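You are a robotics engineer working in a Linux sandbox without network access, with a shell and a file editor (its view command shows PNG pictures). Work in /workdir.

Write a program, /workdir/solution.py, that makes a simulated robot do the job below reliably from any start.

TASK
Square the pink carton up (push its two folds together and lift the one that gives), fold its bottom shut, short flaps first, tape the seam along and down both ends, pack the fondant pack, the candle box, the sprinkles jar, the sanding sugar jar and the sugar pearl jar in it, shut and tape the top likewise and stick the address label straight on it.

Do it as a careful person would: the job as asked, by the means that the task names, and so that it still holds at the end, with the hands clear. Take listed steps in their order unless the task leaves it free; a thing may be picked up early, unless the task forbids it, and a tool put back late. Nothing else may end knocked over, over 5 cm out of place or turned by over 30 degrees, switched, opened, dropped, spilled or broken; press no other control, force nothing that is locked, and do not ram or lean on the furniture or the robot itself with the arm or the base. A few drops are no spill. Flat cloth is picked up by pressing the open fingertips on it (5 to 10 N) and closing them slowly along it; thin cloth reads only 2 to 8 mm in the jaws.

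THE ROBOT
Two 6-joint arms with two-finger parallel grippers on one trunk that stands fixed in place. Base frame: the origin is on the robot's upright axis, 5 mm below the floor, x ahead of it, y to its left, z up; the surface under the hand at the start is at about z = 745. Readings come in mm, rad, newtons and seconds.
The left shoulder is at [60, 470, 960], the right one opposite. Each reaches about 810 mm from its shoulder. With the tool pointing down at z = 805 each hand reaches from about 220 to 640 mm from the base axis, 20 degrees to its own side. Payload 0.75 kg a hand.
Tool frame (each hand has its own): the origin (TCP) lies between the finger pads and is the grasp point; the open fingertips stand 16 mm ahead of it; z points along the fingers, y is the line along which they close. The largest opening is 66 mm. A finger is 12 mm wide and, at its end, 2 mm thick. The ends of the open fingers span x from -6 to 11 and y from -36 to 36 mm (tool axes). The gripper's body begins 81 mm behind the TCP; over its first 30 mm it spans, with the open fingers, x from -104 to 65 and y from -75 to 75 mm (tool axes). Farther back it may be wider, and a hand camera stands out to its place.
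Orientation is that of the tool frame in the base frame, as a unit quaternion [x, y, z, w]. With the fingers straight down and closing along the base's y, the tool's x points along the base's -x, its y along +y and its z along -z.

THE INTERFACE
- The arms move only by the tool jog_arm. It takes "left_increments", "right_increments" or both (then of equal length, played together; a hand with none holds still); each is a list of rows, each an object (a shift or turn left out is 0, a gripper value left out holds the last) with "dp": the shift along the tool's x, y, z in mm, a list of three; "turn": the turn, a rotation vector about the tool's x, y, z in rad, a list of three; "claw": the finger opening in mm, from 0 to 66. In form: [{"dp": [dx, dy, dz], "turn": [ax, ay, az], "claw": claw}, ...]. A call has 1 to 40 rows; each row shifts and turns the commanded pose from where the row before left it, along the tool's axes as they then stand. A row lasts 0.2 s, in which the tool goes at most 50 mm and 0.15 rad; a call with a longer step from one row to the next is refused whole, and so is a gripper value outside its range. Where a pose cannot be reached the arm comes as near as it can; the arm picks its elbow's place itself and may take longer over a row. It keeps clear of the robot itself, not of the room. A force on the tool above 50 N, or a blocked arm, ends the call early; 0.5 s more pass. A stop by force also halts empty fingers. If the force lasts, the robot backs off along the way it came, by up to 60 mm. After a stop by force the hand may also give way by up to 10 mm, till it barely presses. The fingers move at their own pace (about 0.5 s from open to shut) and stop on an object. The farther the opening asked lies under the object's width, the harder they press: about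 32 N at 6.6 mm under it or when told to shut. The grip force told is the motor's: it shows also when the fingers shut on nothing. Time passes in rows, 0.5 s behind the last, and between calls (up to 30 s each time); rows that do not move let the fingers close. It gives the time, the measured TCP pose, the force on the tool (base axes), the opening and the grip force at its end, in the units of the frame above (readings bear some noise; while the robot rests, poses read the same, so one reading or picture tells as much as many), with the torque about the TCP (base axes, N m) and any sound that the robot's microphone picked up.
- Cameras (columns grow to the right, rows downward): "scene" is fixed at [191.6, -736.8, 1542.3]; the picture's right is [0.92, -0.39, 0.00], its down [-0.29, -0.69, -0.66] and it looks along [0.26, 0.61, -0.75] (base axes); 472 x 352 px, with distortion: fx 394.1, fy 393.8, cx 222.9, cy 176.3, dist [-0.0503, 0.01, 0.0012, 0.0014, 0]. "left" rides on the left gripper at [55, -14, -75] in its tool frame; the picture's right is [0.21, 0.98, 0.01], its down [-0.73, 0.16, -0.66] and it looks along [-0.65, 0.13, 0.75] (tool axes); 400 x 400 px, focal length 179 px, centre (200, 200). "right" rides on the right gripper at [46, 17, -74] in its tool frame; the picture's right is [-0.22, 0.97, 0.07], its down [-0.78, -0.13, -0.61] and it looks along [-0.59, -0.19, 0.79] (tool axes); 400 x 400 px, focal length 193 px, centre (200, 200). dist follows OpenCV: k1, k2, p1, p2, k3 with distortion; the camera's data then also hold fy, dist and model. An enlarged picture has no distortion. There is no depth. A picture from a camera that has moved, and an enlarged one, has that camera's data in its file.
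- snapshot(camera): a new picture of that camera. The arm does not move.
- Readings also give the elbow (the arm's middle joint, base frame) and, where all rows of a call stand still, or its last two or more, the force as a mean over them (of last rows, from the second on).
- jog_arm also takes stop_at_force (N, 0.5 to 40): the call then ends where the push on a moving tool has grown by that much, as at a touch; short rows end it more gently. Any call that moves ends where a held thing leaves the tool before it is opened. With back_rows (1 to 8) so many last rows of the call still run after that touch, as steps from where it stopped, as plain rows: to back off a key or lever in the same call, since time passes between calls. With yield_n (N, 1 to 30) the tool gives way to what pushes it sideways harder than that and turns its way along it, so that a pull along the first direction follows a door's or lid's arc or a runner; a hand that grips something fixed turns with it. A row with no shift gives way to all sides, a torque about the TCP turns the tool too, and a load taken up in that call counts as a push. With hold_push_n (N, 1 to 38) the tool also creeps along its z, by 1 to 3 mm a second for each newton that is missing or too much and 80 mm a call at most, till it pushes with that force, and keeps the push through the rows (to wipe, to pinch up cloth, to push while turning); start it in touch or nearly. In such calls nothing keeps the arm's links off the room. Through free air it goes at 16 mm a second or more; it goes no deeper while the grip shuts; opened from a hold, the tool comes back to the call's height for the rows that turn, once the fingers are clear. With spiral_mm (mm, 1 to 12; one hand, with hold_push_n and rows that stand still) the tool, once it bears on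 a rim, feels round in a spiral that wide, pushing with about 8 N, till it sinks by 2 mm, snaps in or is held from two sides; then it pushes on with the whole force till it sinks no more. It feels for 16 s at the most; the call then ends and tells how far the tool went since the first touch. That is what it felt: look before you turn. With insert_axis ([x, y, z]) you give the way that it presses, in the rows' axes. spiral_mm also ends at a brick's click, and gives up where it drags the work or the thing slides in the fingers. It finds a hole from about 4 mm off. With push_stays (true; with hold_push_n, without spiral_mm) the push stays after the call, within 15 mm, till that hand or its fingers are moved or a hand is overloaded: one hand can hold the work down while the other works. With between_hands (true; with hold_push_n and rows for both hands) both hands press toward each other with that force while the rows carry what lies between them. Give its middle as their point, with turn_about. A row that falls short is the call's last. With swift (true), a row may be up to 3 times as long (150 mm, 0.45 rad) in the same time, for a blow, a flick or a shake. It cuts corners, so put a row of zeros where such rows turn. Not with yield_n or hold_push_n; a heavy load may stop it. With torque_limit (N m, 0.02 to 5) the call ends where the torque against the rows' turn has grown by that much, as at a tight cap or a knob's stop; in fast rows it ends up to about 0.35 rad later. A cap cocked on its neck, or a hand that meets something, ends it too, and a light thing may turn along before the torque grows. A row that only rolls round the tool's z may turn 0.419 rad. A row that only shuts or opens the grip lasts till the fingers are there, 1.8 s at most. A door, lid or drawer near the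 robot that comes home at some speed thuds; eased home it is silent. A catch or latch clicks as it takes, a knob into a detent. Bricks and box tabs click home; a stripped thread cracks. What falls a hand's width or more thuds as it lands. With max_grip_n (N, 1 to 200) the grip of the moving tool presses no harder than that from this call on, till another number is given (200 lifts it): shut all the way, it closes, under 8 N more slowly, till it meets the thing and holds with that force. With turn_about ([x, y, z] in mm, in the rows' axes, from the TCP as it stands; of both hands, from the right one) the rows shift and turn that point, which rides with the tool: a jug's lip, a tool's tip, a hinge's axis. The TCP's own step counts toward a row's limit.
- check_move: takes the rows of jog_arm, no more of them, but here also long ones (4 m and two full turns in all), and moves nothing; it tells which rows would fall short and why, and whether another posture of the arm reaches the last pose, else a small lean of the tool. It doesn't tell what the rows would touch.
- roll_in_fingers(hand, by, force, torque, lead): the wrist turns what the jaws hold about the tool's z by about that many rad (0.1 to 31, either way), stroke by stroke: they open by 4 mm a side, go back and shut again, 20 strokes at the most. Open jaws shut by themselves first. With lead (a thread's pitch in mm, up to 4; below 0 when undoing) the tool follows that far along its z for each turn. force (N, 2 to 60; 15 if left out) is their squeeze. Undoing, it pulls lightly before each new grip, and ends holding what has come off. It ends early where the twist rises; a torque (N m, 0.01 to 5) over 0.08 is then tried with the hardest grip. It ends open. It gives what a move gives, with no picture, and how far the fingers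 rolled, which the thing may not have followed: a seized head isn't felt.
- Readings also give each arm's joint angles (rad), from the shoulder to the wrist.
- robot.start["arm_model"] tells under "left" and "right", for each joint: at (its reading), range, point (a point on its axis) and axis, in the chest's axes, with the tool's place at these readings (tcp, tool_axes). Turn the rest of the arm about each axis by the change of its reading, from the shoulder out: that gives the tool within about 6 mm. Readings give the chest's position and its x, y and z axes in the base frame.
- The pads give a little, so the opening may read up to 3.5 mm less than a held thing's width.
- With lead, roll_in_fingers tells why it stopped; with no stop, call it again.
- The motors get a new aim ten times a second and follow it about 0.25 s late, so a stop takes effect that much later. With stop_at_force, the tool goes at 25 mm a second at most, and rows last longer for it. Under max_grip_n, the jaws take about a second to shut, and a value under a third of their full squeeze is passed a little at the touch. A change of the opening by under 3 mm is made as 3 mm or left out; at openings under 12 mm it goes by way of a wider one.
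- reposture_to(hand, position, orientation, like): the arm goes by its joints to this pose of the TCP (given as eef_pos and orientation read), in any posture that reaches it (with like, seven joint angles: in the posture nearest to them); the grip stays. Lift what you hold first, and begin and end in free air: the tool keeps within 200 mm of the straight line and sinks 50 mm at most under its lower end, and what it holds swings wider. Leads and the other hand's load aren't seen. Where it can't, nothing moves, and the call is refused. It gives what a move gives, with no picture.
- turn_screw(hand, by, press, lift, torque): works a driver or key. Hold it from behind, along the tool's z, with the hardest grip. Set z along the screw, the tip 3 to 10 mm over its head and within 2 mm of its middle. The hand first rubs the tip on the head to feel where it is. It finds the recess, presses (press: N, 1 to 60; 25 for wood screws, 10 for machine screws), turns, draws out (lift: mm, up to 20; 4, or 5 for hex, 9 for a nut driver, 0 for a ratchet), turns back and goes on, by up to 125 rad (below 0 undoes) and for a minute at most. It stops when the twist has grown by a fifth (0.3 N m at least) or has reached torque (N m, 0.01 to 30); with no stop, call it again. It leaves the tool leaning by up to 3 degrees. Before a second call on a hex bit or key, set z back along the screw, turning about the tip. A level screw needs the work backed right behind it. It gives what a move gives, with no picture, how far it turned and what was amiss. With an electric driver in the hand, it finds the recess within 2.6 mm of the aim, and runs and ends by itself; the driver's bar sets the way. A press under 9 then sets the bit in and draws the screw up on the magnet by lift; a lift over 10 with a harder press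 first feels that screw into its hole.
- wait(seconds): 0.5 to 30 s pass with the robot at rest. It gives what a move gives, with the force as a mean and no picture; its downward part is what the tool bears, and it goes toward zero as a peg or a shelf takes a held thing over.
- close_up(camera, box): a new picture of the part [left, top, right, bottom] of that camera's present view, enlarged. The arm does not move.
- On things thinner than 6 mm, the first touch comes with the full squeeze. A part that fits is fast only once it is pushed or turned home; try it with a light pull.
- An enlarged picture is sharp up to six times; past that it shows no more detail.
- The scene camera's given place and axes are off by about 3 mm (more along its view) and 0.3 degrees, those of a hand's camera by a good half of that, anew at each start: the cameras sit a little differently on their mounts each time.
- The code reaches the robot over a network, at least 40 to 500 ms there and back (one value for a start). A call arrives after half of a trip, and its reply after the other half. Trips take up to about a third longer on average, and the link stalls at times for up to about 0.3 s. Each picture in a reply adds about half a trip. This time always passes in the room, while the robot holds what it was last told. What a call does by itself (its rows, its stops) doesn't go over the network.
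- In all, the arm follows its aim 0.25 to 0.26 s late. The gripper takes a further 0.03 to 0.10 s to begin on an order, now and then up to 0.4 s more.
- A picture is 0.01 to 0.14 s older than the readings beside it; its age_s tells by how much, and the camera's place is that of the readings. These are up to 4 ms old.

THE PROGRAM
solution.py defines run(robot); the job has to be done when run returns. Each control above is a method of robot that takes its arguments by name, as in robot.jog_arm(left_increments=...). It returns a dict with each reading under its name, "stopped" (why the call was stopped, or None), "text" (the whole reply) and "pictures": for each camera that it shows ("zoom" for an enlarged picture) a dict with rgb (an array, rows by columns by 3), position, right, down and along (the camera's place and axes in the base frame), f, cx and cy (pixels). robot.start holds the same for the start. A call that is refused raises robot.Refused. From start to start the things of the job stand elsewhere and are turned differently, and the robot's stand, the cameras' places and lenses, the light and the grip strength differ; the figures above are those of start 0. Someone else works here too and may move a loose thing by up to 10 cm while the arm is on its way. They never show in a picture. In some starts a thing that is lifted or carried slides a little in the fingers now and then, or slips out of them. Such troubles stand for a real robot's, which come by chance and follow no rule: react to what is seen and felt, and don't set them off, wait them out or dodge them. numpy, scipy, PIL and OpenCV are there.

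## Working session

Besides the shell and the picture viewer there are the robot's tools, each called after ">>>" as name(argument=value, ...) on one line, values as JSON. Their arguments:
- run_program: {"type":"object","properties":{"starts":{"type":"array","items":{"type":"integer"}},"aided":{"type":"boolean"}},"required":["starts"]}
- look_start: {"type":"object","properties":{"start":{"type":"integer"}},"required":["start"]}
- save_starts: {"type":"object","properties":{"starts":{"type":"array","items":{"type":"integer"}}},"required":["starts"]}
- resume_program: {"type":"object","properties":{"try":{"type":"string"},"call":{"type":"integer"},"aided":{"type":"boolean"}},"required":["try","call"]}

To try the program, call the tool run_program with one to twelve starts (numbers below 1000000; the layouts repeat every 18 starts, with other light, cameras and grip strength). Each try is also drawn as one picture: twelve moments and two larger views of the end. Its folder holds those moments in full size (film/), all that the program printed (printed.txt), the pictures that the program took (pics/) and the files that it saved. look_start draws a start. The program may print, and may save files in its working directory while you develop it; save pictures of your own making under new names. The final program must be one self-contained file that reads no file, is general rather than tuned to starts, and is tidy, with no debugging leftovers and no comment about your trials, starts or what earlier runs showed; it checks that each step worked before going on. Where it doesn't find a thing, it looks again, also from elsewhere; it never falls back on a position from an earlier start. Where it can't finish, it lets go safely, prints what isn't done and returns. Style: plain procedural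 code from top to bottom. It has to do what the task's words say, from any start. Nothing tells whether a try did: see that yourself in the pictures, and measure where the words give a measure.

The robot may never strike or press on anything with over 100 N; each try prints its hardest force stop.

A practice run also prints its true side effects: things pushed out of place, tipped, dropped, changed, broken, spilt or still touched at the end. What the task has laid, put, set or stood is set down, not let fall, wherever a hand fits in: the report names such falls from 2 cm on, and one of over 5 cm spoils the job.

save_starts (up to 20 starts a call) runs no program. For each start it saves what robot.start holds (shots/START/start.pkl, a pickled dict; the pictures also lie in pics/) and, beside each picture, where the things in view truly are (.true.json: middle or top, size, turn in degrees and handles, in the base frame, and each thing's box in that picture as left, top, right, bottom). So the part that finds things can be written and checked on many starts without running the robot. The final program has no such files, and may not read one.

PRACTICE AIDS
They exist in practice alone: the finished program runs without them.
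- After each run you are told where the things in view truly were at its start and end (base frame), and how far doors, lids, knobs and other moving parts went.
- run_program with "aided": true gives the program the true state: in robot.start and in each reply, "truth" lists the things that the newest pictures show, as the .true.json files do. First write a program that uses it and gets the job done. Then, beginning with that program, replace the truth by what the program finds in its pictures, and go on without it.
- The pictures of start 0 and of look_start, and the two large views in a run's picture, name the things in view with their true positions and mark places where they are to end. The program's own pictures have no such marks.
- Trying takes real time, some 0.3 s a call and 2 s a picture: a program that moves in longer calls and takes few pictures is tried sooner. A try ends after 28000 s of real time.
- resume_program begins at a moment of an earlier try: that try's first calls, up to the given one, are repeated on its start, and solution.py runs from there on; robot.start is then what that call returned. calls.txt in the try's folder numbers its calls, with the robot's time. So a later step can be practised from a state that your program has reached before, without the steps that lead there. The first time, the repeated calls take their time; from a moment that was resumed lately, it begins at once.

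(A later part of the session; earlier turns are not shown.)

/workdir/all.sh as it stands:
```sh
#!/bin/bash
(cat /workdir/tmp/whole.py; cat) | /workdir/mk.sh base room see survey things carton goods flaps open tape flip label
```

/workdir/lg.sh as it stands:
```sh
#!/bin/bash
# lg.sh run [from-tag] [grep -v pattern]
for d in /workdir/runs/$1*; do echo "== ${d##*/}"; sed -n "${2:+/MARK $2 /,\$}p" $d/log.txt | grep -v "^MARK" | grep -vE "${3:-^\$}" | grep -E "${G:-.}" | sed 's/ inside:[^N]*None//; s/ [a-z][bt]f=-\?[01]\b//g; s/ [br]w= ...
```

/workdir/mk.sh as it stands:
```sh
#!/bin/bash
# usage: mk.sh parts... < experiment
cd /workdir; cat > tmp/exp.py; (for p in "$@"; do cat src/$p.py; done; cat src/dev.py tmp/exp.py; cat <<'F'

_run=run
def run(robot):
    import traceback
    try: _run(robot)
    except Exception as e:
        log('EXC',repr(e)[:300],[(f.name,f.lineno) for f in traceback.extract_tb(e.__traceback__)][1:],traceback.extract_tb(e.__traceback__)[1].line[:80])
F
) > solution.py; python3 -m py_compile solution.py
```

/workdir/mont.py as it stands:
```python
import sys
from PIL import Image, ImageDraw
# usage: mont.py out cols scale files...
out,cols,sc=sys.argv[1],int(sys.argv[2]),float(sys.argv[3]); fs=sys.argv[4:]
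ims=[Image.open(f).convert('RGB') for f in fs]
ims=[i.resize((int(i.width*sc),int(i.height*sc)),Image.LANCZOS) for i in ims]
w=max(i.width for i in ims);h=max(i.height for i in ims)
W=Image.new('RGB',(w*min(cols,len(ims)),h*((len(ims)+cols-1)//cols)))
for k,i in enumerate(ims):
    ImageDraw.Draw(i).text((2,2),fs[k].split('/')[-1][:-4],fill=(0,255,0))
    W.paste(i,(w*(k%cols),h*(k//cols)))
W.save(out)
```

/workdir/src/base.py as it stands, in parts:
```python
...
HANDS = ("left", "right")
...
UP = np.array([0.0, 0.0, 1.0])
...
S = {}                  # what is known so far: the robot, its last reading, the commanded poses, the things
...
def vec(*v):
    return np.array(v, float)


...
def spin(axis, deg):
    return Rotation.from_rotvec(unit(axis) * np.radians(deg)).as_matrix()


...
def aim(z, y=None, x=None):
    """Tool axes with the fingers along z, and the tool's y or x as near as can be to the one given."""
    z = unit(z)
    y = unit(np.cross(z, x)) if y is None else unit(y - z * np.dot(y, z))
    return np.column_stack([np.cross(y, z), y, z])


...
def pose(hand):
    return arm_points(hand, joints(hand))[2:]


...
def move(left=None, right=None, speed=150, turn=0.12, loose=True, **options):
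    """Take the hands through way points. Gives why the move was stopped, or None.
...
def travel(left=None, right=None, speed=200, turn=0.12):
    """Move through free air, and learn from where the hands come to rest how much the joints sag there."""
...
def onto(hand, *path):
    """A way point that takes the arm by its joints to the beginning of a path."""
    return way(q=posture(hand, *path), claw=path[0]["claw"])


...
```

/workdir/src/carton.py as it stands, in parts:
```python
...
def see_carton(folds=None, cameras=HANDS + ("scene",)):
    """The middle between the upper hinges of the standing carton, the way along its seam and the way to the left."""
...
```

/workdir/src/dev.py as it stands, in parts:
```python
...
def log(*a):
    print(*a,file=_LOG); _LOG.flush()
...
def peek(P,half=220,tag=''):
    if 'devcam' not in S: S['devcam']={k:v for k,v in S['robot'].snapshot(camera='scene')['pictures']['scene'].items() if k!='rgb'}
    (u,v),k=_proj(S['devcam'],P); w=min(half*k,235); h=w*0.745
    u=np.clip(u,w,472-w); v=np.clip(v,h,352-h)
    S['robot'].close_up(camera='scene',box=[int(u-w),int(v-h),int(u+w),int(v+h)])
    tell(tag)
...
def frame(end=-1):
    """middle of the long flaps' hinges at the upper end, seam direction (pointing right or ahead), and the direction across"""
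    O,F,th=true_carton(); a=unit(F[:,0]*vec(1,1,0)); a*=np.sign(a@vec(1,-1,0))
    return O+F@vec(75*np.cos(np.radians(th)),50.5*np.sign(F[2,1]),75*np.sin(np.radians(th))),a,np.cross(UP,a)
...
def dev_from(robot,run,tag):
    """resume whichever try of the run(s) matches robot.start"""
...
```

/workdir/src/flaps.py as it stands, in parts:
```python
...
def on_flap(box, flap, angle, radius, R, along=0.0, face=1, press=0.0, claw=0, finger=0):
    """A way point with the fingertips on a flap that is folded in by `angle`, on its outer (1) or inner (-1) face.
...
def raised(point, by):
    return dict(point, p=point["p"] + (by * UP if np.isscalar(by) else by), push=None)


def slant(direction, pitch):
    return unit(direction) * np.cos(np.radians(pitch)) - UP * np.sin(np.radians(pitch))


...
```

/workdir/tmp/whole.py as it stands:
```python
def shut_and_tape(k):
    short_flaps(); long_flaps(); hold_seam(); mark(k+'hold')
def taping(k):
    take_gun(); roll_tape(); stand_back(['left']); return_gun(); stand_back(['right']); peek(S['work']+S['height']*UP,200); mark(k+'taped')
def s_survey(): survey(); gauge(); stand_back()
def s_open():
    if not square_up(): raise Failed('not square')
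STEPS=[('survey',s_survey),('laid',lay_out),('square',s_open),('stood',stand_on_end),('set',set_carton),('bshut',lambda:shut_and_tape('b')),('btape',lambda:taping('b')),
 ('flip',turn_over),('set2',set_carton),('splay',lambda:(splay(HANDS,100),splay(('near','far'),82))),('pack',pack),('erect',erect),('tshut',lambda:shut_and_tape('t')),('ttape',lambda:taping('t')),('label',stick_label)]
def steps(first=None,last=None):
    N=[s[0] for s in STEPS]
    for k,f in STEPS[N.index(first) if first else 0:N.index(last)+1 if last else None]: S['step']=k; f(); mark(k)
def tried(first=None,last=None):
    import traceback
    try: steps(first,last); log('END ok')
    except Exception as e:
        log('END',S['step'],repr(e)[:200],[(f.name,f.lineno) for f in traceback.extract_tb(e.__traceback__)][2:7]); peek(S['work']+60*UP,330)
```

```bash
cd /workdir; G='restate|refus|push|END|stopped|^at|heard' ./lg.sh 075 | cut -c1-230
```

```text
== 075_start0
[1] restate left [0 0 0 0 0 0] [0 -7 -1 0 0 0]
[2] restate right [0 0 0 0 0 0] [1 -4 -1 0 0 1]
[7] restate left [-4 -30 2 0 -8 -6] [-4 -30 2 -1 -8 -6]
[20] restate left [6 -40 -11 0 -3 -8] [6 -37 -11 0 -3 -2]
at 7.875902702910594
push 12 355
[97] restate right [-16 -5 1 15 2 -16] [-4 -5 -3 9 1 -6]
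[126] restate right [3 -33 -6 2 1 2] [3 -33 -9 1 5 1]
 [156] heard: rip
 [161] heard: rip, rip, rip, rip
 [162] heard: rip
 [164] heard: snap
[167] restate left [-6 -43 8 10 -4 -11] [-6 -37 1 9 -4 -4]
[168] restate right [-17 -15 -8 0 22 12] [-4 -14 -8 8 13 5]
[207] restate right [-16 -12 2 9 7 -4] [-6 -9 0 8 0 -4]
END pack Failed('the carton does not stand as it should') [('pack', 1026), ('see_carton', 878)]
survey=39 laid=78 at=80 square=100 stood=106 set=121 short=129 fork=133 right=137 out=139 bhold=144 bshut=144 pre=155 anchor=160 cut=168 btaped=173 btape=173 flip=185 set2=194 splay=207 fondant=238 
== 075_start12
[1] restate left [0 0 0 0 0 0] [0 -7 -1 -1 0 1]
[2] restate right [0 0 0 0 0 0] [0 -3 -3 0 0 0]
[4] restate left [-3 -32 -4 7 4 -5] [-4 -30 -7 7 0 -4]
[20] restate left [5 -38 -16 -1 1 -7] [2 -35 -14 5 0 -7]
at 5.67693536795673
push 18 339
[109] restate right [1 -39 33 7 -27 -12] [1 -38 0 6 -2 -7]
 [115] stopped in row 8 (left hand): the arm was blocked (hand on something outside); the commanded pose is now the measured one
 [119] stopped in row 14 (right hand): the force on the tool passed its limit at 51 N (the readings are from after the stop); the commanded pose is now the measured one
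[129] restate right [1 10 -42 -14 26 13] [0 -9 -13 -4 2 5]
END btape Failed('the carton does not stand as it should') [('<lambda>', 1616), ('taping', 1612), ('roll_tape', 1373), ('see_carton', 878)]
survey=39 laid=66 at=68 square=89 stood=95 set=104 short=112 fork=116 right=120 out=122 bhold=127 bshut=127 
== 075_start3
[1] restate left [0 0 0 0 0 0] [1 -6 -2 0 1 1]
[2] restate right [0 0 0 0 0 0] [1 -4 -2 -1 0 0]
[7] restate left [-3 -31 0 0 -2 -6] [-3 -29 -2 -1 0 -4]
[20] restate left [5 -37 -13 4 0 -11] [5 -37 -13 4 0 -9]
 [81] stopped in row 14 (right hand): the force on the tool passed its limit at 50 N (the readings are from after the stop); the commanded pose is now the measured one
 [91] stopped in row 9 (right hand): the force on the tool passed its limit at 50 N (the readings are from after the stop); the commanded pose is now the measured one
[103] restate right [21 0 -3 -9 -10 27] [4 1 -6 2 -3 2]
[124] restate right [-18 -17 5 13 7 -18] [-11 -11 0 11 0 -10]
[132] restate left [3 1 -2 70 -13 -57] [2 -9 -1 -4 0 8]
at 7.010866312637745
push 15 344
 [146] stopped in row 10 (right hand): the force on the tool passed its limit at 50 N (the readings are from after the stop); the commanded pose is now the measured one
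[155] restate right [19 25 0 13 4 12] [5 0 -1 0 4 0]
[167] restate right [-17 -11 -1 16 8 -20] [-12 -4 -4 14 2 -18]
 [192] stopped in row 13 (left hand): the held thing left the tool; the commanded pose is now the measured one
 [195] stopped in row 5 (left hand): the held thing left the tool; the commanded pose is now the measured one
 [198] stopped in row 13 (right hand): the force on the tool passed its limit at 50 N (the readings are from after the stop); the commanded pose is now the measured one
[208] restate right [-15 2 3 -31 -4 1] [-5 -4 -5 -3 3 0]
END btape Failed('the right arm does not reach [423 -181 1110]') [('<lambda>', 1616), ('taping', 1612), ('roll_tape', 1384), ('onto', 348), ('posture', 343)]
survey=39 laid=130 at=133 square=153 stood=160 set=182 short=189 fork=194 right=199 out=201 bhold=206 bshut=206 
== 075_start6
[1] restate left [0 0 0 0 0 0] [0 -4 0 0 0 0]
[2] restate right [0 0 0 0 0 0] [0 -7 -2 0 0 0]
[4] restate right [-5 -30 9 0 -6 -9] [-2 -20 0 -2 -2 -4]
[8] restate left [-6 -31 2 0 -4 -7] [-6 -28 -2 0 0 -3]
[21] restate left [6 -37 -13 -2 0 -8] [6 -35 -16 -2 3 -7]
at 8.090095589152952
push 12 356
[72] restate left [-3 -34 11 0 -3 -5] [-2 -26 0 0 -4 0]
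[88] restate right [-20 -4 -4 15 10 -25] [-8 -1 -7 12 6 -16]
[104] restate right [-48 -8 -24 -56 13 52] [-3 -11 -19 -7 6 10]
[111] restate left [-78 -119 96 -6 -107 105] [-10 -35 -3 0 -1 -1]
END btape Failed('the carton does not stand as it should') [('<lambda>', 1616), ('taping', 1612), ('roll_tape', 1373), ('see_carton', 878)]
survey=40 laid=53 at=55 square=75 stood=81 set=91 short=98 fork=102 right=107 out=109 bhold=115 bshut=115 
```

```bash
cd /workdir && ./lg.sh 075_start3 survey 'seen|restate|grip|shift|put' | head -24 | cut -c1-130; for s in 12 6 3; do ./lg.sh 075_start$s set restate | sed -n '2p;4,7p'; done;  ./lg.sh 075_start3 short | head -12; ./lg.sh 075_start0 fondant | head -3
```

```text
== 075_start3
slide 31.0 17.0 [[424.0, -239.0, -60.0], [415.0, -299.0, -69.0], [405.0, -260.0, -79.0]]
slide 31.0 17.0 [[424.0, -239.0, -60.0], [415.0, -299.0, -69.0], [405.0, -260.0, -79.0]]
[68] carton [424 -239 -60] err [-0.5 -0.1 0.1] 2 in 0.97 out 0.00 [77 61 65]
[70] press | r p[429 -253 765] e[-2 -1 2] F[-1 -1 32] w65.7
[75] carton [417 -274 -71] err [-0.2 0.1 0 ] 2 in 0.97 out 0.00 [77 62 68]
slide 51.0 16.0 [[417.0, -274.0, -71.0], [411.0, -317.0, -75.0], [405.0, -260.0, -79.0]]
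[78] carton [417 -274 -71] err [-0.2 0.1 0 ] 2 in 0.97 out 0.00 [77 62 68]
[80] press | r p[420 -288 765] e[-2 0 2] F[-5 -2 33] w65.6
 [81] stopped in row 14 (right hand): the force on the tool passed its limit at 50 N (the readings are from after the stop); the c
[85] carton [415 -301 -75] err [-0.4 0.1 0.1] 2 in 0.97 out 0.00 [73 64 66]
slide 54.0 17.0 [[415.0, -301.0, -75.0], [410.0, -280.0, -77.0], [405.0, -260.0, -79.0]]
[88] carton [415 -301 -75] err [-0.5 0.1 0.1] 2 in 0.97 out 0.00 [74 65 66]
[90] press | r p[419 -312 765] e[0 3 2] F[-1 1 33] w66.0
 [91] stopped in row 9 (right hand): the force on the tool passed its limit at 50 N (the readings are from after the stop); the co
[95] carton [416 -299 -75] err [-0.3 0.5 -0 ] 2 in 0.97 out 0.00 [73 65 67]
slide 54.0 17.0 [[416.0, -299.0, -75.0], [411.0, -280.0, -77.0], [405.0, -260.0, -79.0]]
[98] carton [416 -299 -75] err [-0.3 0.5 -0 ] 2 in 0.97 out 0.00 [76 66 67]
[100] press | r p[419 -310 765] e[-1 3 2] F[-3 -1 29] w66.0
[106] carton [415 -277 -75] err [-0.1 0.3 0.2] 2 in 0.96 out 0.00 [75 65 70]
slide 54.0 17.0 [[415.0, -277.0, -75.0], [410.0, -269.0, -77.0], [405.0, -260.0, -79.0]]
[109] carton [415 -277 -75] err [-0 0.3 0.2] 2 in 0.97 out 0.00 [75 65 70]
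[111] press | r p[416 -289 765] e[-3 2 1] F[-3 0 38] w65.9
[116] carton [414 -271 -75] err [-0.2 0.3 0.2] 2 in 0.97 out 0.00 [79 65 68]
[107] carton [422 -159 -17 89 1 6 5 -1] err [2.3 6.3 -1.6] 88 in 0.76 out 0.01 [59 68 64]
[109] | l p[289 -51 981] e[0 0 -1] F[0 -1 3] w66.0 | r p[574 -165 968] e[0 0 0] F[16 6 1] w0.0
[110] TRUE lw=88 carton:[390 -239 869] y-15 t90
[111] | l p[353 -93 955] e[-16 -16 29] F[-5 1 25] w65.5 | r p[506 -151 926] e[11 -16 -1] F[5 0 8] w0.0
[112] TRUE bbf=-25 lbf=5 rbf=100 lw=87 carton:[430 -275 869] y2 t90
[94] carton [420 -165 -17 89 -2 -1 4 2] err [0.5 0.2 -1.6] 87 in 0.73 out 0.02 [71 39 88]
[95] | l p[282 -57 981] e[0 0 0] F[0 -2 3] w65.9 | r p[573 -172 961] e[0 0 0] F[16 6 0] w0.0
[96] TRUE lw=87 carton:[402 -239 865] y-15 t90
[97] | l p[348 -102 952] e[-20 -19 28] F[-9 12 24] w65.2 | r p[515 -157 936] e[22 -17 13] F[9 0 17] w0.0
[98] TRUE bbf=-24 fbf=-4 lbf=10 rbf=38 lw=53 carton:[359 -259 865] y4 t90
[185] carton [419 -166 -17 84 -1 6 3 0] err [-0.2 5.2 -1.3] 82 in 0.75 out 0.02 [64 64 55]
[186] | l p[286 -58 978] e[0 0 0] F[0 -1 3] w66.0 | r p[572 -176 969] e[0 0 0] F[0 0 2] w0.0
[187] TRUE lw=82 carton:[389 -242 862] y-16 t90
[188] | l p[367 -85 922] e[0 -1 0] F[0 -1 11] w65.6 | r p[498 -148 921] e[6 -6 0] F[4 2 16] w0.0
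[189] TRUE bbf=-2 lbf=104 rbf=99 btf=2 lw=88 carton:[395 -246 862] y-15 t90
== 075_start3
[190] | l p[366 -86 921] e[-1 -1 0] F[2 -4 11] w65.7 | r p[477 -198 913] e[2 -2 -8] F[1 0 6] w0.0
[191] TRUE bbf=-2 lbf=104 rbf=108 lw=88 carton:[395 -247 862] y-15 t90
 [192] stopped in row 13 (left hand): the held thing left the tool; the commanded pose is now the measured one
[193] | l p[379 -111 932] e[16 7 0] F[8 -9 13] w42.7 | r p[476 -201 911] e[1 -4 -10] F[0 0 1] w0.0
[194] TRUE bbf=41 lbf=96 rbf=107 lw=92 carton:[393 -254 862] y-23 t90
 [195] stopped in row 5 (left hand): the held thing left the tool; the commanded pose is now the measured one
[197] TRUE bbf=39 lbf=97 rbf=83 btf=-3 lw=92 carton:[369 -263 863] y-30 t90
 [198] stopped in row 13 (right hand): the force on the tool passed its limit at 50 N (the readings are from after the stop); the commanded pose is now the measured one
[198] | l p[412 -83 931] e[0 0 0] F[-1 4 2] w42.1 | r p[380 -216 927] e[0 0 0] F[6 2 -1] w0.0
[199] TRUE bbf=44 fbf=4 lbf=96 rbf=84 lw=92 carton:[432 -224 863] y-21 t92
[200] | l p[341 -56 947] e[6 4 2] F[5 -14 -1] w65.8 | r p[380 -216 928] e[0 0 2] F[4 1 -1] w0.0
== 075_start0
[241] carton [415 -162 -12 90 -44 -62 -34 32] err [2.5 0.4 0.3] 90 in 0.77 out 0.30 [37 13 45]
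[241] TRUE fbf=90 btf=-54 ftf=-46 ltf=-38 rtf=-44 lw=90 carton:[399 -233 797] y167 t90
```

```bash
cd /workdir && ./all.sh <<'E'
def run(robot):
    dev_from(robot,'075_start6','set')
    box = C, a, m = S["box"] = see_carton(); start=-7
    fork = spin(slant(a, 30), 15) @ aim(slant(a, 30), x=-UP)
    steps = ((start - 25, 65 - start / 2, 0), (start, 60, 0.5), (0, 60, 1), (12,58,1.5),(25, 56, 2),(37,53,2.5), (50, 50, 3), (75, 48, 5))
    near = [on_flap(box, "near", angle, radius, fork, 30, 1, press, 66, -1) for angle, radius, press in steps]
    far = [on_flap(box, "far", angle, radius, aim(np.interp(angle, (-40, 50), (0.7, 0.25)) * m -np.interp(angle, (-30,0, 50), (0,.25,0))*a- UP, x=m), 48, 1, press) for angle, radius, press in steps]
    travel(left=[onto("left", raised(near[0], 70), *near), near[0]], right=[onto("right", raised(far[0], 70), *far), far[0]])
    for i in range(2,len(steps)):
        move(left=near[i-(i==2):i+1], right=far[i-(i==2):i+1], speed=60); S['robot'].snapshot(camera='left'); peek(C,240)
        c,aa,mm=frame(); c=c+S['gauge']
        log(steps[i],*[(np.array([aa,mm,UP])@(pose(h)[0]+pose(h)[1]@vec(0,-34*(h=='left'),16)-c)).round() for h in HANDS])
E
```

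```text
(no output)
```

>>> resume_program(try="075_start6", call=91, aided=true)

```text
start 6: the program ran to its end; ended at 182 s after 22 calls; force stops 0; side effects: order carton back bottom is still touched; order carton right bottom is still touched; order carton left bottom is still touched; picture: runs/076_start6/film.png
truly, at the start (base frame, mm): pink carton middle [432.0, -75.0, 740.0], turned -91.0 degrees; fondant pack middle [306.0, 216.0, 754.0], turned 5.0 degrees; pink carton inside top [387.0, -74.0, 817.0], turned -91.0 degrees; candle box middle [445.0, 245.0, 751.0], turned 86.0 degrees; sprinkles jar middle [333.0, 128.0, 772.0], turned -109.0 degrees; sanding sugar jar middle [458.0, 92.0, 772.0], turned 113.0 degrees; sugar pearl jar middle [368.0, 320.0, 772.0], turned 46.0 degrees; address label middle [582.0, 206.0, 813.0], turned -80.0 degrees; pink carton left bottom flap middle [348.0, -38.0, 747.0], turned to 0.0 degrees (shut 90.0, open 0.0); pink carton front bottom flap middle [343.0, -73.0, 740.0], turned to 0.0 degrees (shut 90.0, open 0.0); pink carton back bottom flap middle [339.0, -223.0, 749.0], turned to 0.0 degrees (shut 90.0, open 0.0); pink carton left wall middle [433.0, -40.0, 747.0], turned to 2.0 degrees (shut 90.0, open 0.0); pink carton back wall middle [428.0, -225.0, 749.0], turned to 178.0 degrees (shut 90.0, open 0.0); pink carton left top flap middle [518.0, -42.0, 747.0], turned to 0.0 degrees (shut 90.0, open 0.0); pink carton front top flap middle [521.0, -78.0, 740.0], turned to 0.0 degrees (shut 90.0, open 0.0); label feeder middle [608.0, 210.0, 776.0], turned -80.0 degrees
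truly, at the end (base frame, mm): pink carton middle [379.0, -268.0, 865.0], turned 2.0 degrees; fondant pack middle [306.0, 216.0, 754.0], turned 5.0 degrees; candle box middle [445.0, 245.0, 751.0], turned 86.0 degrees; sprinkles jar middle [333.0, 128.0, 772.0], turned -109.0 degrees; sanding sugar jar middle [458.0, 92.0, 772.0], turned 113.0 degrees; sugar pearl jar middle [368.0, 320.0, 772.0], turned 46.0 degrees; address label middle [582.0, 206.0, 813.0], turned -80.0 degrees; pink carton right bottom flap middle [502.0, -186.0, 943.0], turned to 34.8 degrees (shut 90.0, open 0.0); pink carton back bottom flap middle [441.0, -118.0, 952.0], turned to -15.6 degrees (shut 90.0, open 0.0); pink carton right wall middle [522.0, -195.0, 865.0], turned to 63.6 degrees (shut 90.0, open 0.0); pink carton left bottom flap middle [306.0, -204.0, 949.0], turned to 13.2 degrees (shut 90.0, open 0.0); pink carton back wall middle [441.0, -128.0, 865.0], turned to 116.4 degrees (shut 90.0, open 0.0); pink carton left wall middle [298.0, -201.0, 865.0], turned to 63.6 degrees (shut 90.0, open 0.0); pink carton front bottom flap middle [379.0, -271.0, 954.0], turned to -3.8 degrees (shut 90.0, open 0.0); pink carton back top flap middle [441.0, -127.0, 776.0], turned to -1.3 degrees (shut 90.0, open 0.0); pink carton left top flap middle [298.0, -201.0, 780.0], turned to -0.1 degrees (shut 90.0, open 0.0)
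truly, parts that move: pink carton left bottom flap turns from 90 (shut) to 0 (open) degrees: 0 at the start, -0.1 to 13.6 on the way, 13.2 at the end; pink carton front bottom flap turns from 90 (shut) to 0 (open) degrees: 0 at the start, -3.8 to 0.7 on the way, -3.8 at the end; pink carton back bottom flap turns from 90 (shut) to 0 (open) degrees: 0 at the start, -15.6 to 0.6 on the way, -15.6 at the end; pink carton left wall turns from 90 (shut) to 0 (open) degrees: 2 at the start, 2 to 135 on the way, 63.6 at the end; pink carton back wall turns from 90 (shut) to 0 (open) degrees: 178 at the start, 45 to 178 on the way, 116.4 at the end; pink carton left top flap turns from 90 (shut) to 0 (open) degrees: 0 at the start, -0.1 to 0 on the way, -0.1 at the end; pink carton front top flap turns from 90 (shut) to 0 (open) degrees: 0 at the start, 0 to 1.3 on the way, 1.2 at the end; pink carton back top flap turns from 90 (shut) to 0 (open) degrees: 0 at the start, -1.3 to 0.1 on the way, -1.3 at the end
```

```bash
cd /workdir && ./lg.sh 076; cd runs/076_start6; python3 ../../mont.py ../../tmp/a.png 4 1 $(ls p0*.png | sed -n '6p;8p;10p;11p')
```

```text
== 076_start6
[94] carton [420 -165 -17 89 -2 -1 4 2] err [0.4 0.3 -1.6] 87 in 0.72 out 0.02 [72 40 89]
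[94] TRUE lw=87 carton:[402 -239 865] y-15 t90
[98] TRUE lbf=2 rbf=2 lw=87 carton:[402 -239 865] y-16 t90
(0, 60, 1) [-112 34 56] [115 48 59]
[101] TRUE lbf=8 rbf=11 lw=87 carton:[402 -240 865] y-16 t90
(12, 58, 1.5) [-105 30 53] [105 46 52]
[104] TRUE bbf=-4 lbf=6 rbf=18 lw=69 carton:[383 -257 865] y-4 t90
(25, 56, 2) [-80 67 46] [114 45 49]
[107] TRUE bbf=-7 lbf=8 rbf=21 lw=66 carton:[381 -261 865] y-2 t90
(37, 53, 2.5) [-72 68 40] [112 49 48]
[110] TRUE bbf=-10 fbf=-2 lbf=11 rbf=26 lw=65 carton:[380 -264 865] y0 t90
(50, 50, 3) [-65 67 37] [109 49 44]
[113] TRUE bbf=-16 fbf=-4 lbf=13 rbf=35 lw=64 carton:[379 -268 865] y2 t90
(75, 48, 5) [-54 65 30] [109 46 31]
```

View /workdir/tmp/a.png

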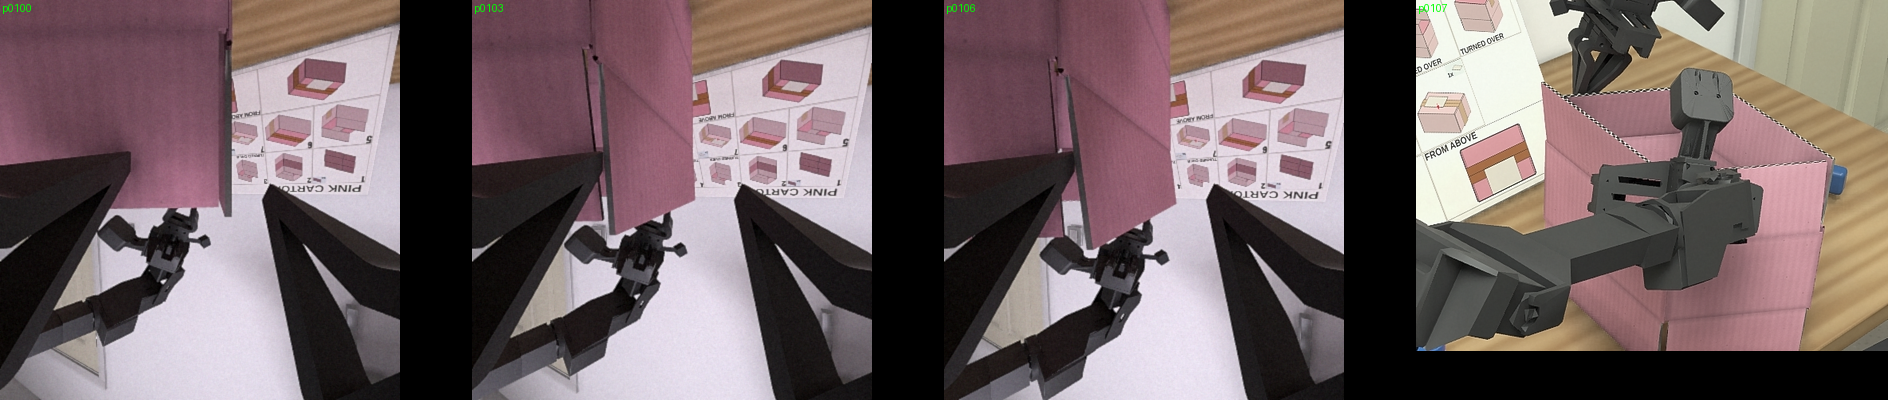

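```bash
cd /workdir && ./lg.sh 075_start0 set restate | sed -n '2,48p' | cut -c1-150; cd runs/075_start0;  python3 ../../mont.py ../../tmp/a.png 4 0.9 p0133.png p0137.png p0142.png p0173.png; sed -n '/^def run(robot)/,/^_run/p' ../036_start6/solution.py | head -24 | cut -c1-200
```

```text
[124] carton [416 -161 -16 87 -0 6 3 -5] err [1.6 3.6 -0.9] 87 in 0.64 out 0.03 [60 47 50]
[124] TRUE lw=87 carton:[394 -234 871] y-15 t90
[126] | l p[281 -56 985] e[0 0 -1] F[0 -2 4] w65.6 | r p[570 -164 970] e[0 0 0] F[13 4 0] w0.0
[127] TRUE lw=87 carton:[394 -234 871] y-15 t90
[128] | l p[359 -83 934] e[-4 -3 2] F[-2 4 14] w65.3 | r p[485 -134 927] e[-3 2 -5] F[0 1 7] w0.0
[129] TRUE lbf=105 rbf=101 lw=88 carton:[397 -237 871] y-15 t90
[130] | l p[359 -84 934] e[-4 -4 2] F[-1 4 14] w65.3 | r p[472 -190 930] e[-1 0 -3] F[1 1 6] w0.0
[131] TRUE lbf=105 rbf=97 lw=88 carton:[397 -237 871] y-16 t90
[132] | l p[362 -113 943] e[4 0 0] F[0 7 15] w39.8 | r p[472 -192 928] e[-1 -2 -5] F[0 1 6] w0.0
[133] TRUE bbf=58 lbf=97 rbf=100 lw=90 carton:[396 -238 871] y-17 t90
[135] TRUE bbf=58 lbf=97 rbf=87 btf=2 lw=90 carton:[396 -240 871] y-17 t90
[136] | l p[361 -114 943] e[3 0 0] F[0 7 16] w39.8 | r p[359 -181 935] e[3 -4 -3] F[-6 -10 14] w0.0
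[137] TRUE bbf=58 fbf=90 lbf=97 rbf=90 lw=90 carton:[395 -239 871] y-18 t90
[138] | l p[290 -88 956] e[8 3 -2] F[3 -15 -2] w66.0 | r p[359 -177 936] e[2 -1 -3] F[-2 -4 12] w0.0
[139] TRUE bbf=32 fbf=90 lbf=90 rbf=90 lw=90 carton:[396 -235 871] y-16 t90
[141] hold | l p[422 -153 943] e[2 3 6] F[6 -11 25] w64.9 | r p[359 -178 935] e[2 -2 -3] F[-3 -6 13] w0.0
[142] TRUE bbf=90 fbf=90 lbf=90 rbf=90 lw=90 carton:[396 -236 871] y-16 t90
swing 135.6763657074159 [0 150 -60]
[147] seen gun [430 -685 42] err [2.5 0.6 -3.1] sc 0.68 [0.2 0.2] [114 7]
[149] gun | r p[459 -657 770] e[-4 -2 -1] F[-4 1 7] w22.1
[153] carton [414 -165 -17 92 90 89 90 90] err [1.4 1.2 -1.1] 90 in 0.65 out 0.04 [21 22 54]
[153] TRUE bbf=90 fbf=90 lbf=90 rbf=90 lw=90 carton:[396 -236 871] y-16 t90 pe gun:[520 -518 1011] y-20 t69
[154] | l p[419 -155 942] e[0 1 6] F[0 2 21] w66.0 | r p[633 -220 1017] e[0 0 0] F[-14 -2 0] w21.8
[155] TRUE bbf=90 fbf=90 lbf=90 rbf=90 lw=90 carton:[396 -236 871] y-16 t90 pe gun:[639 -222 960] y172 t88
 roller [146.8 4.7 -83.3] in hand [-179.4 -29.6 -67.5] [0.7 -21.1 0 ]
 [156] heard: rip
[156] | l p[419 -155 942] e[0 1 6] F[0 2 20] w66.0 | r p[522 -193 1132] e[2 -5 12] F[9 1 9] w21.8
[157] TRUE bbf=90 fbf=90 lbf=90 rbf=90 lw=90 carton:[396 -236 871] y-16 t90 pe gun:[542 -197 1078] y43 t91
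 roller [83.4 7.5 15.2] in hand [-181.1 -31.2 -67.1] [2.9 -20.1 0.5]
[159] | l p[402 -89 939] e[0 1 1] F[9 -10 24] w0.0 | r p[521 -193 1131] e[2 -5 11] F[8 1 8] w21.8
[160] TRUE bbf=90 fbf=90 lbf=90 rbf=90 lw=90 carton:[395 -238 871] y-16 t90 pe gun:[541 -198 1077] y49 t91
 roller [81.5 11 15.5] in hand [-181.8 -32.4 -63.7] [-3 -20.3 -0.2]
 [161] heard: rip, rip, rip, rip
 [162] heard: rip
None
[162] | l p[402 -89 939] e[-1 1 1] F[-5 6 20] w0.0 | r p[186 -85 1017] e[3 0 -3] F[-7 -5 0] w22.1
[163] TRUE bbf=90 fbf=90 lbf=90 rbf=90 lw=90 carton:[395 -238 871] y-16 t90 pe gun:[236 -102 991] y-20 t88
 roller [-125 1.5 -65.5] in hand [-179.7 -43.7 -68.7] [-0.2 -20.9 3.1]
 [164] heard: snap
None
[164] | l p[402 -88 939] e[-1 1 1] F[-4 5 20] w0.0 | r p[269 -113 1169] e[3 -3 3] F[0 2 -12] w22.1
[165] TRUE bbf=90 fbf=90 lbf=90 rbf=90 lw=90 carton:[395 -238 871] y-16 t90 pe gun:[284 -117 1113] y167 t90
 roller [-199.4 6.1 55.9] in hand [-178.4 -44.2 -67.5] [0.5 -20.7 4 ]
[173] TRUE bbf=90 fbf=90 lbf=90 rbf=90 lw=90 carton:[411 -235 871] y-11 t90
[176] carton [423 -162 -10 89 90 92 84 95] err [1.2 1 1.2] 90 in 0.54 out 0.02 [46 53 40]
[176] TRUE bbf=90 fbf=90 lbf=90 rbf=90 lw=90 carton:[411 -235 871] y-11 t90
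None
def run(robot):
    dev_begin(robot,35,'locked'); T=S['T']
    C,a,m=frame()
    travel(left=way(aimed('left')[0]+vec(0,60,120)),right=way(aimed('right')[0]+vec(0,-150,80)))
    R=aim(.6*a-UP,x=-a); p=C+76.5*m-20*a+50*UP; C1=vec(400,-20,C[2]); turn=wrap(-15-bearing(a))
    swing=[way(C+(C1-C)*t+spin(UP,turn*t)@(p-C)+z*UP,spin(UP,turn*t)@R) for t,z in ((0,5),(.25,5),(.5,5),(.75,5),(1,5),(1,0))]
    travel(left=onto('left',way(p+60*UP,R,50),*swing)); move(left=[way(p,R),way(claw=0)]); rep()
    move(left=swing,speed=80); rep(); peek(C,200); mark('turned')
    C,a,m=frame()
    if abs(bearing(a))>60: C,a,m=C1,heading(-15),heading(75)
    def long(h,t,f=0):
        e=-SIDE[h]*m; R=aim(e-UP,x=-UP); s,c=np.sin(np.radians(t)),np.cos(np.radians(t))
        return way(C+(55*s-3*c-76.5)*e+(55*c+5*s)*UP-16*R[:,2],R,0,push=f*(c*e-s*UP))
    w=[long('right',t,f) for t,f in ((10,0),(30,0),(50,7),(70,8),(90,18))]; travel(right=[onto('right',dict(w[0],p=w[0]['p']+40*UP-40*m),*w),w[0]])
    move(right=w,speed=60); rep(); peek(C,200); mark('A')
    p,R=aimed('left'); move(left=[way(claw=30),way(p+70*UP)],speed=80)
    w=[long('left',t,f) for t,f in ((-20,0),(0,0),(25,6),(50,7),(70,8),(90,14))]; travel(left=[onto('left',dict(w[0],p=w[0]['p']+60*UP+20*m),*w),w[0]])
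    move(left=w,speed=60); rep(); peek(C,200); mark('B')
    move(**{h:[long(h,60),way(long(h,60)['p']+80*UP+60*SIDE[h]*m)] for h in HANDS}); peek(C,200); mark('tent'); log(S['aim'])

_run=run
def run(robot):
    import traceback
    try: _run(robot)
```

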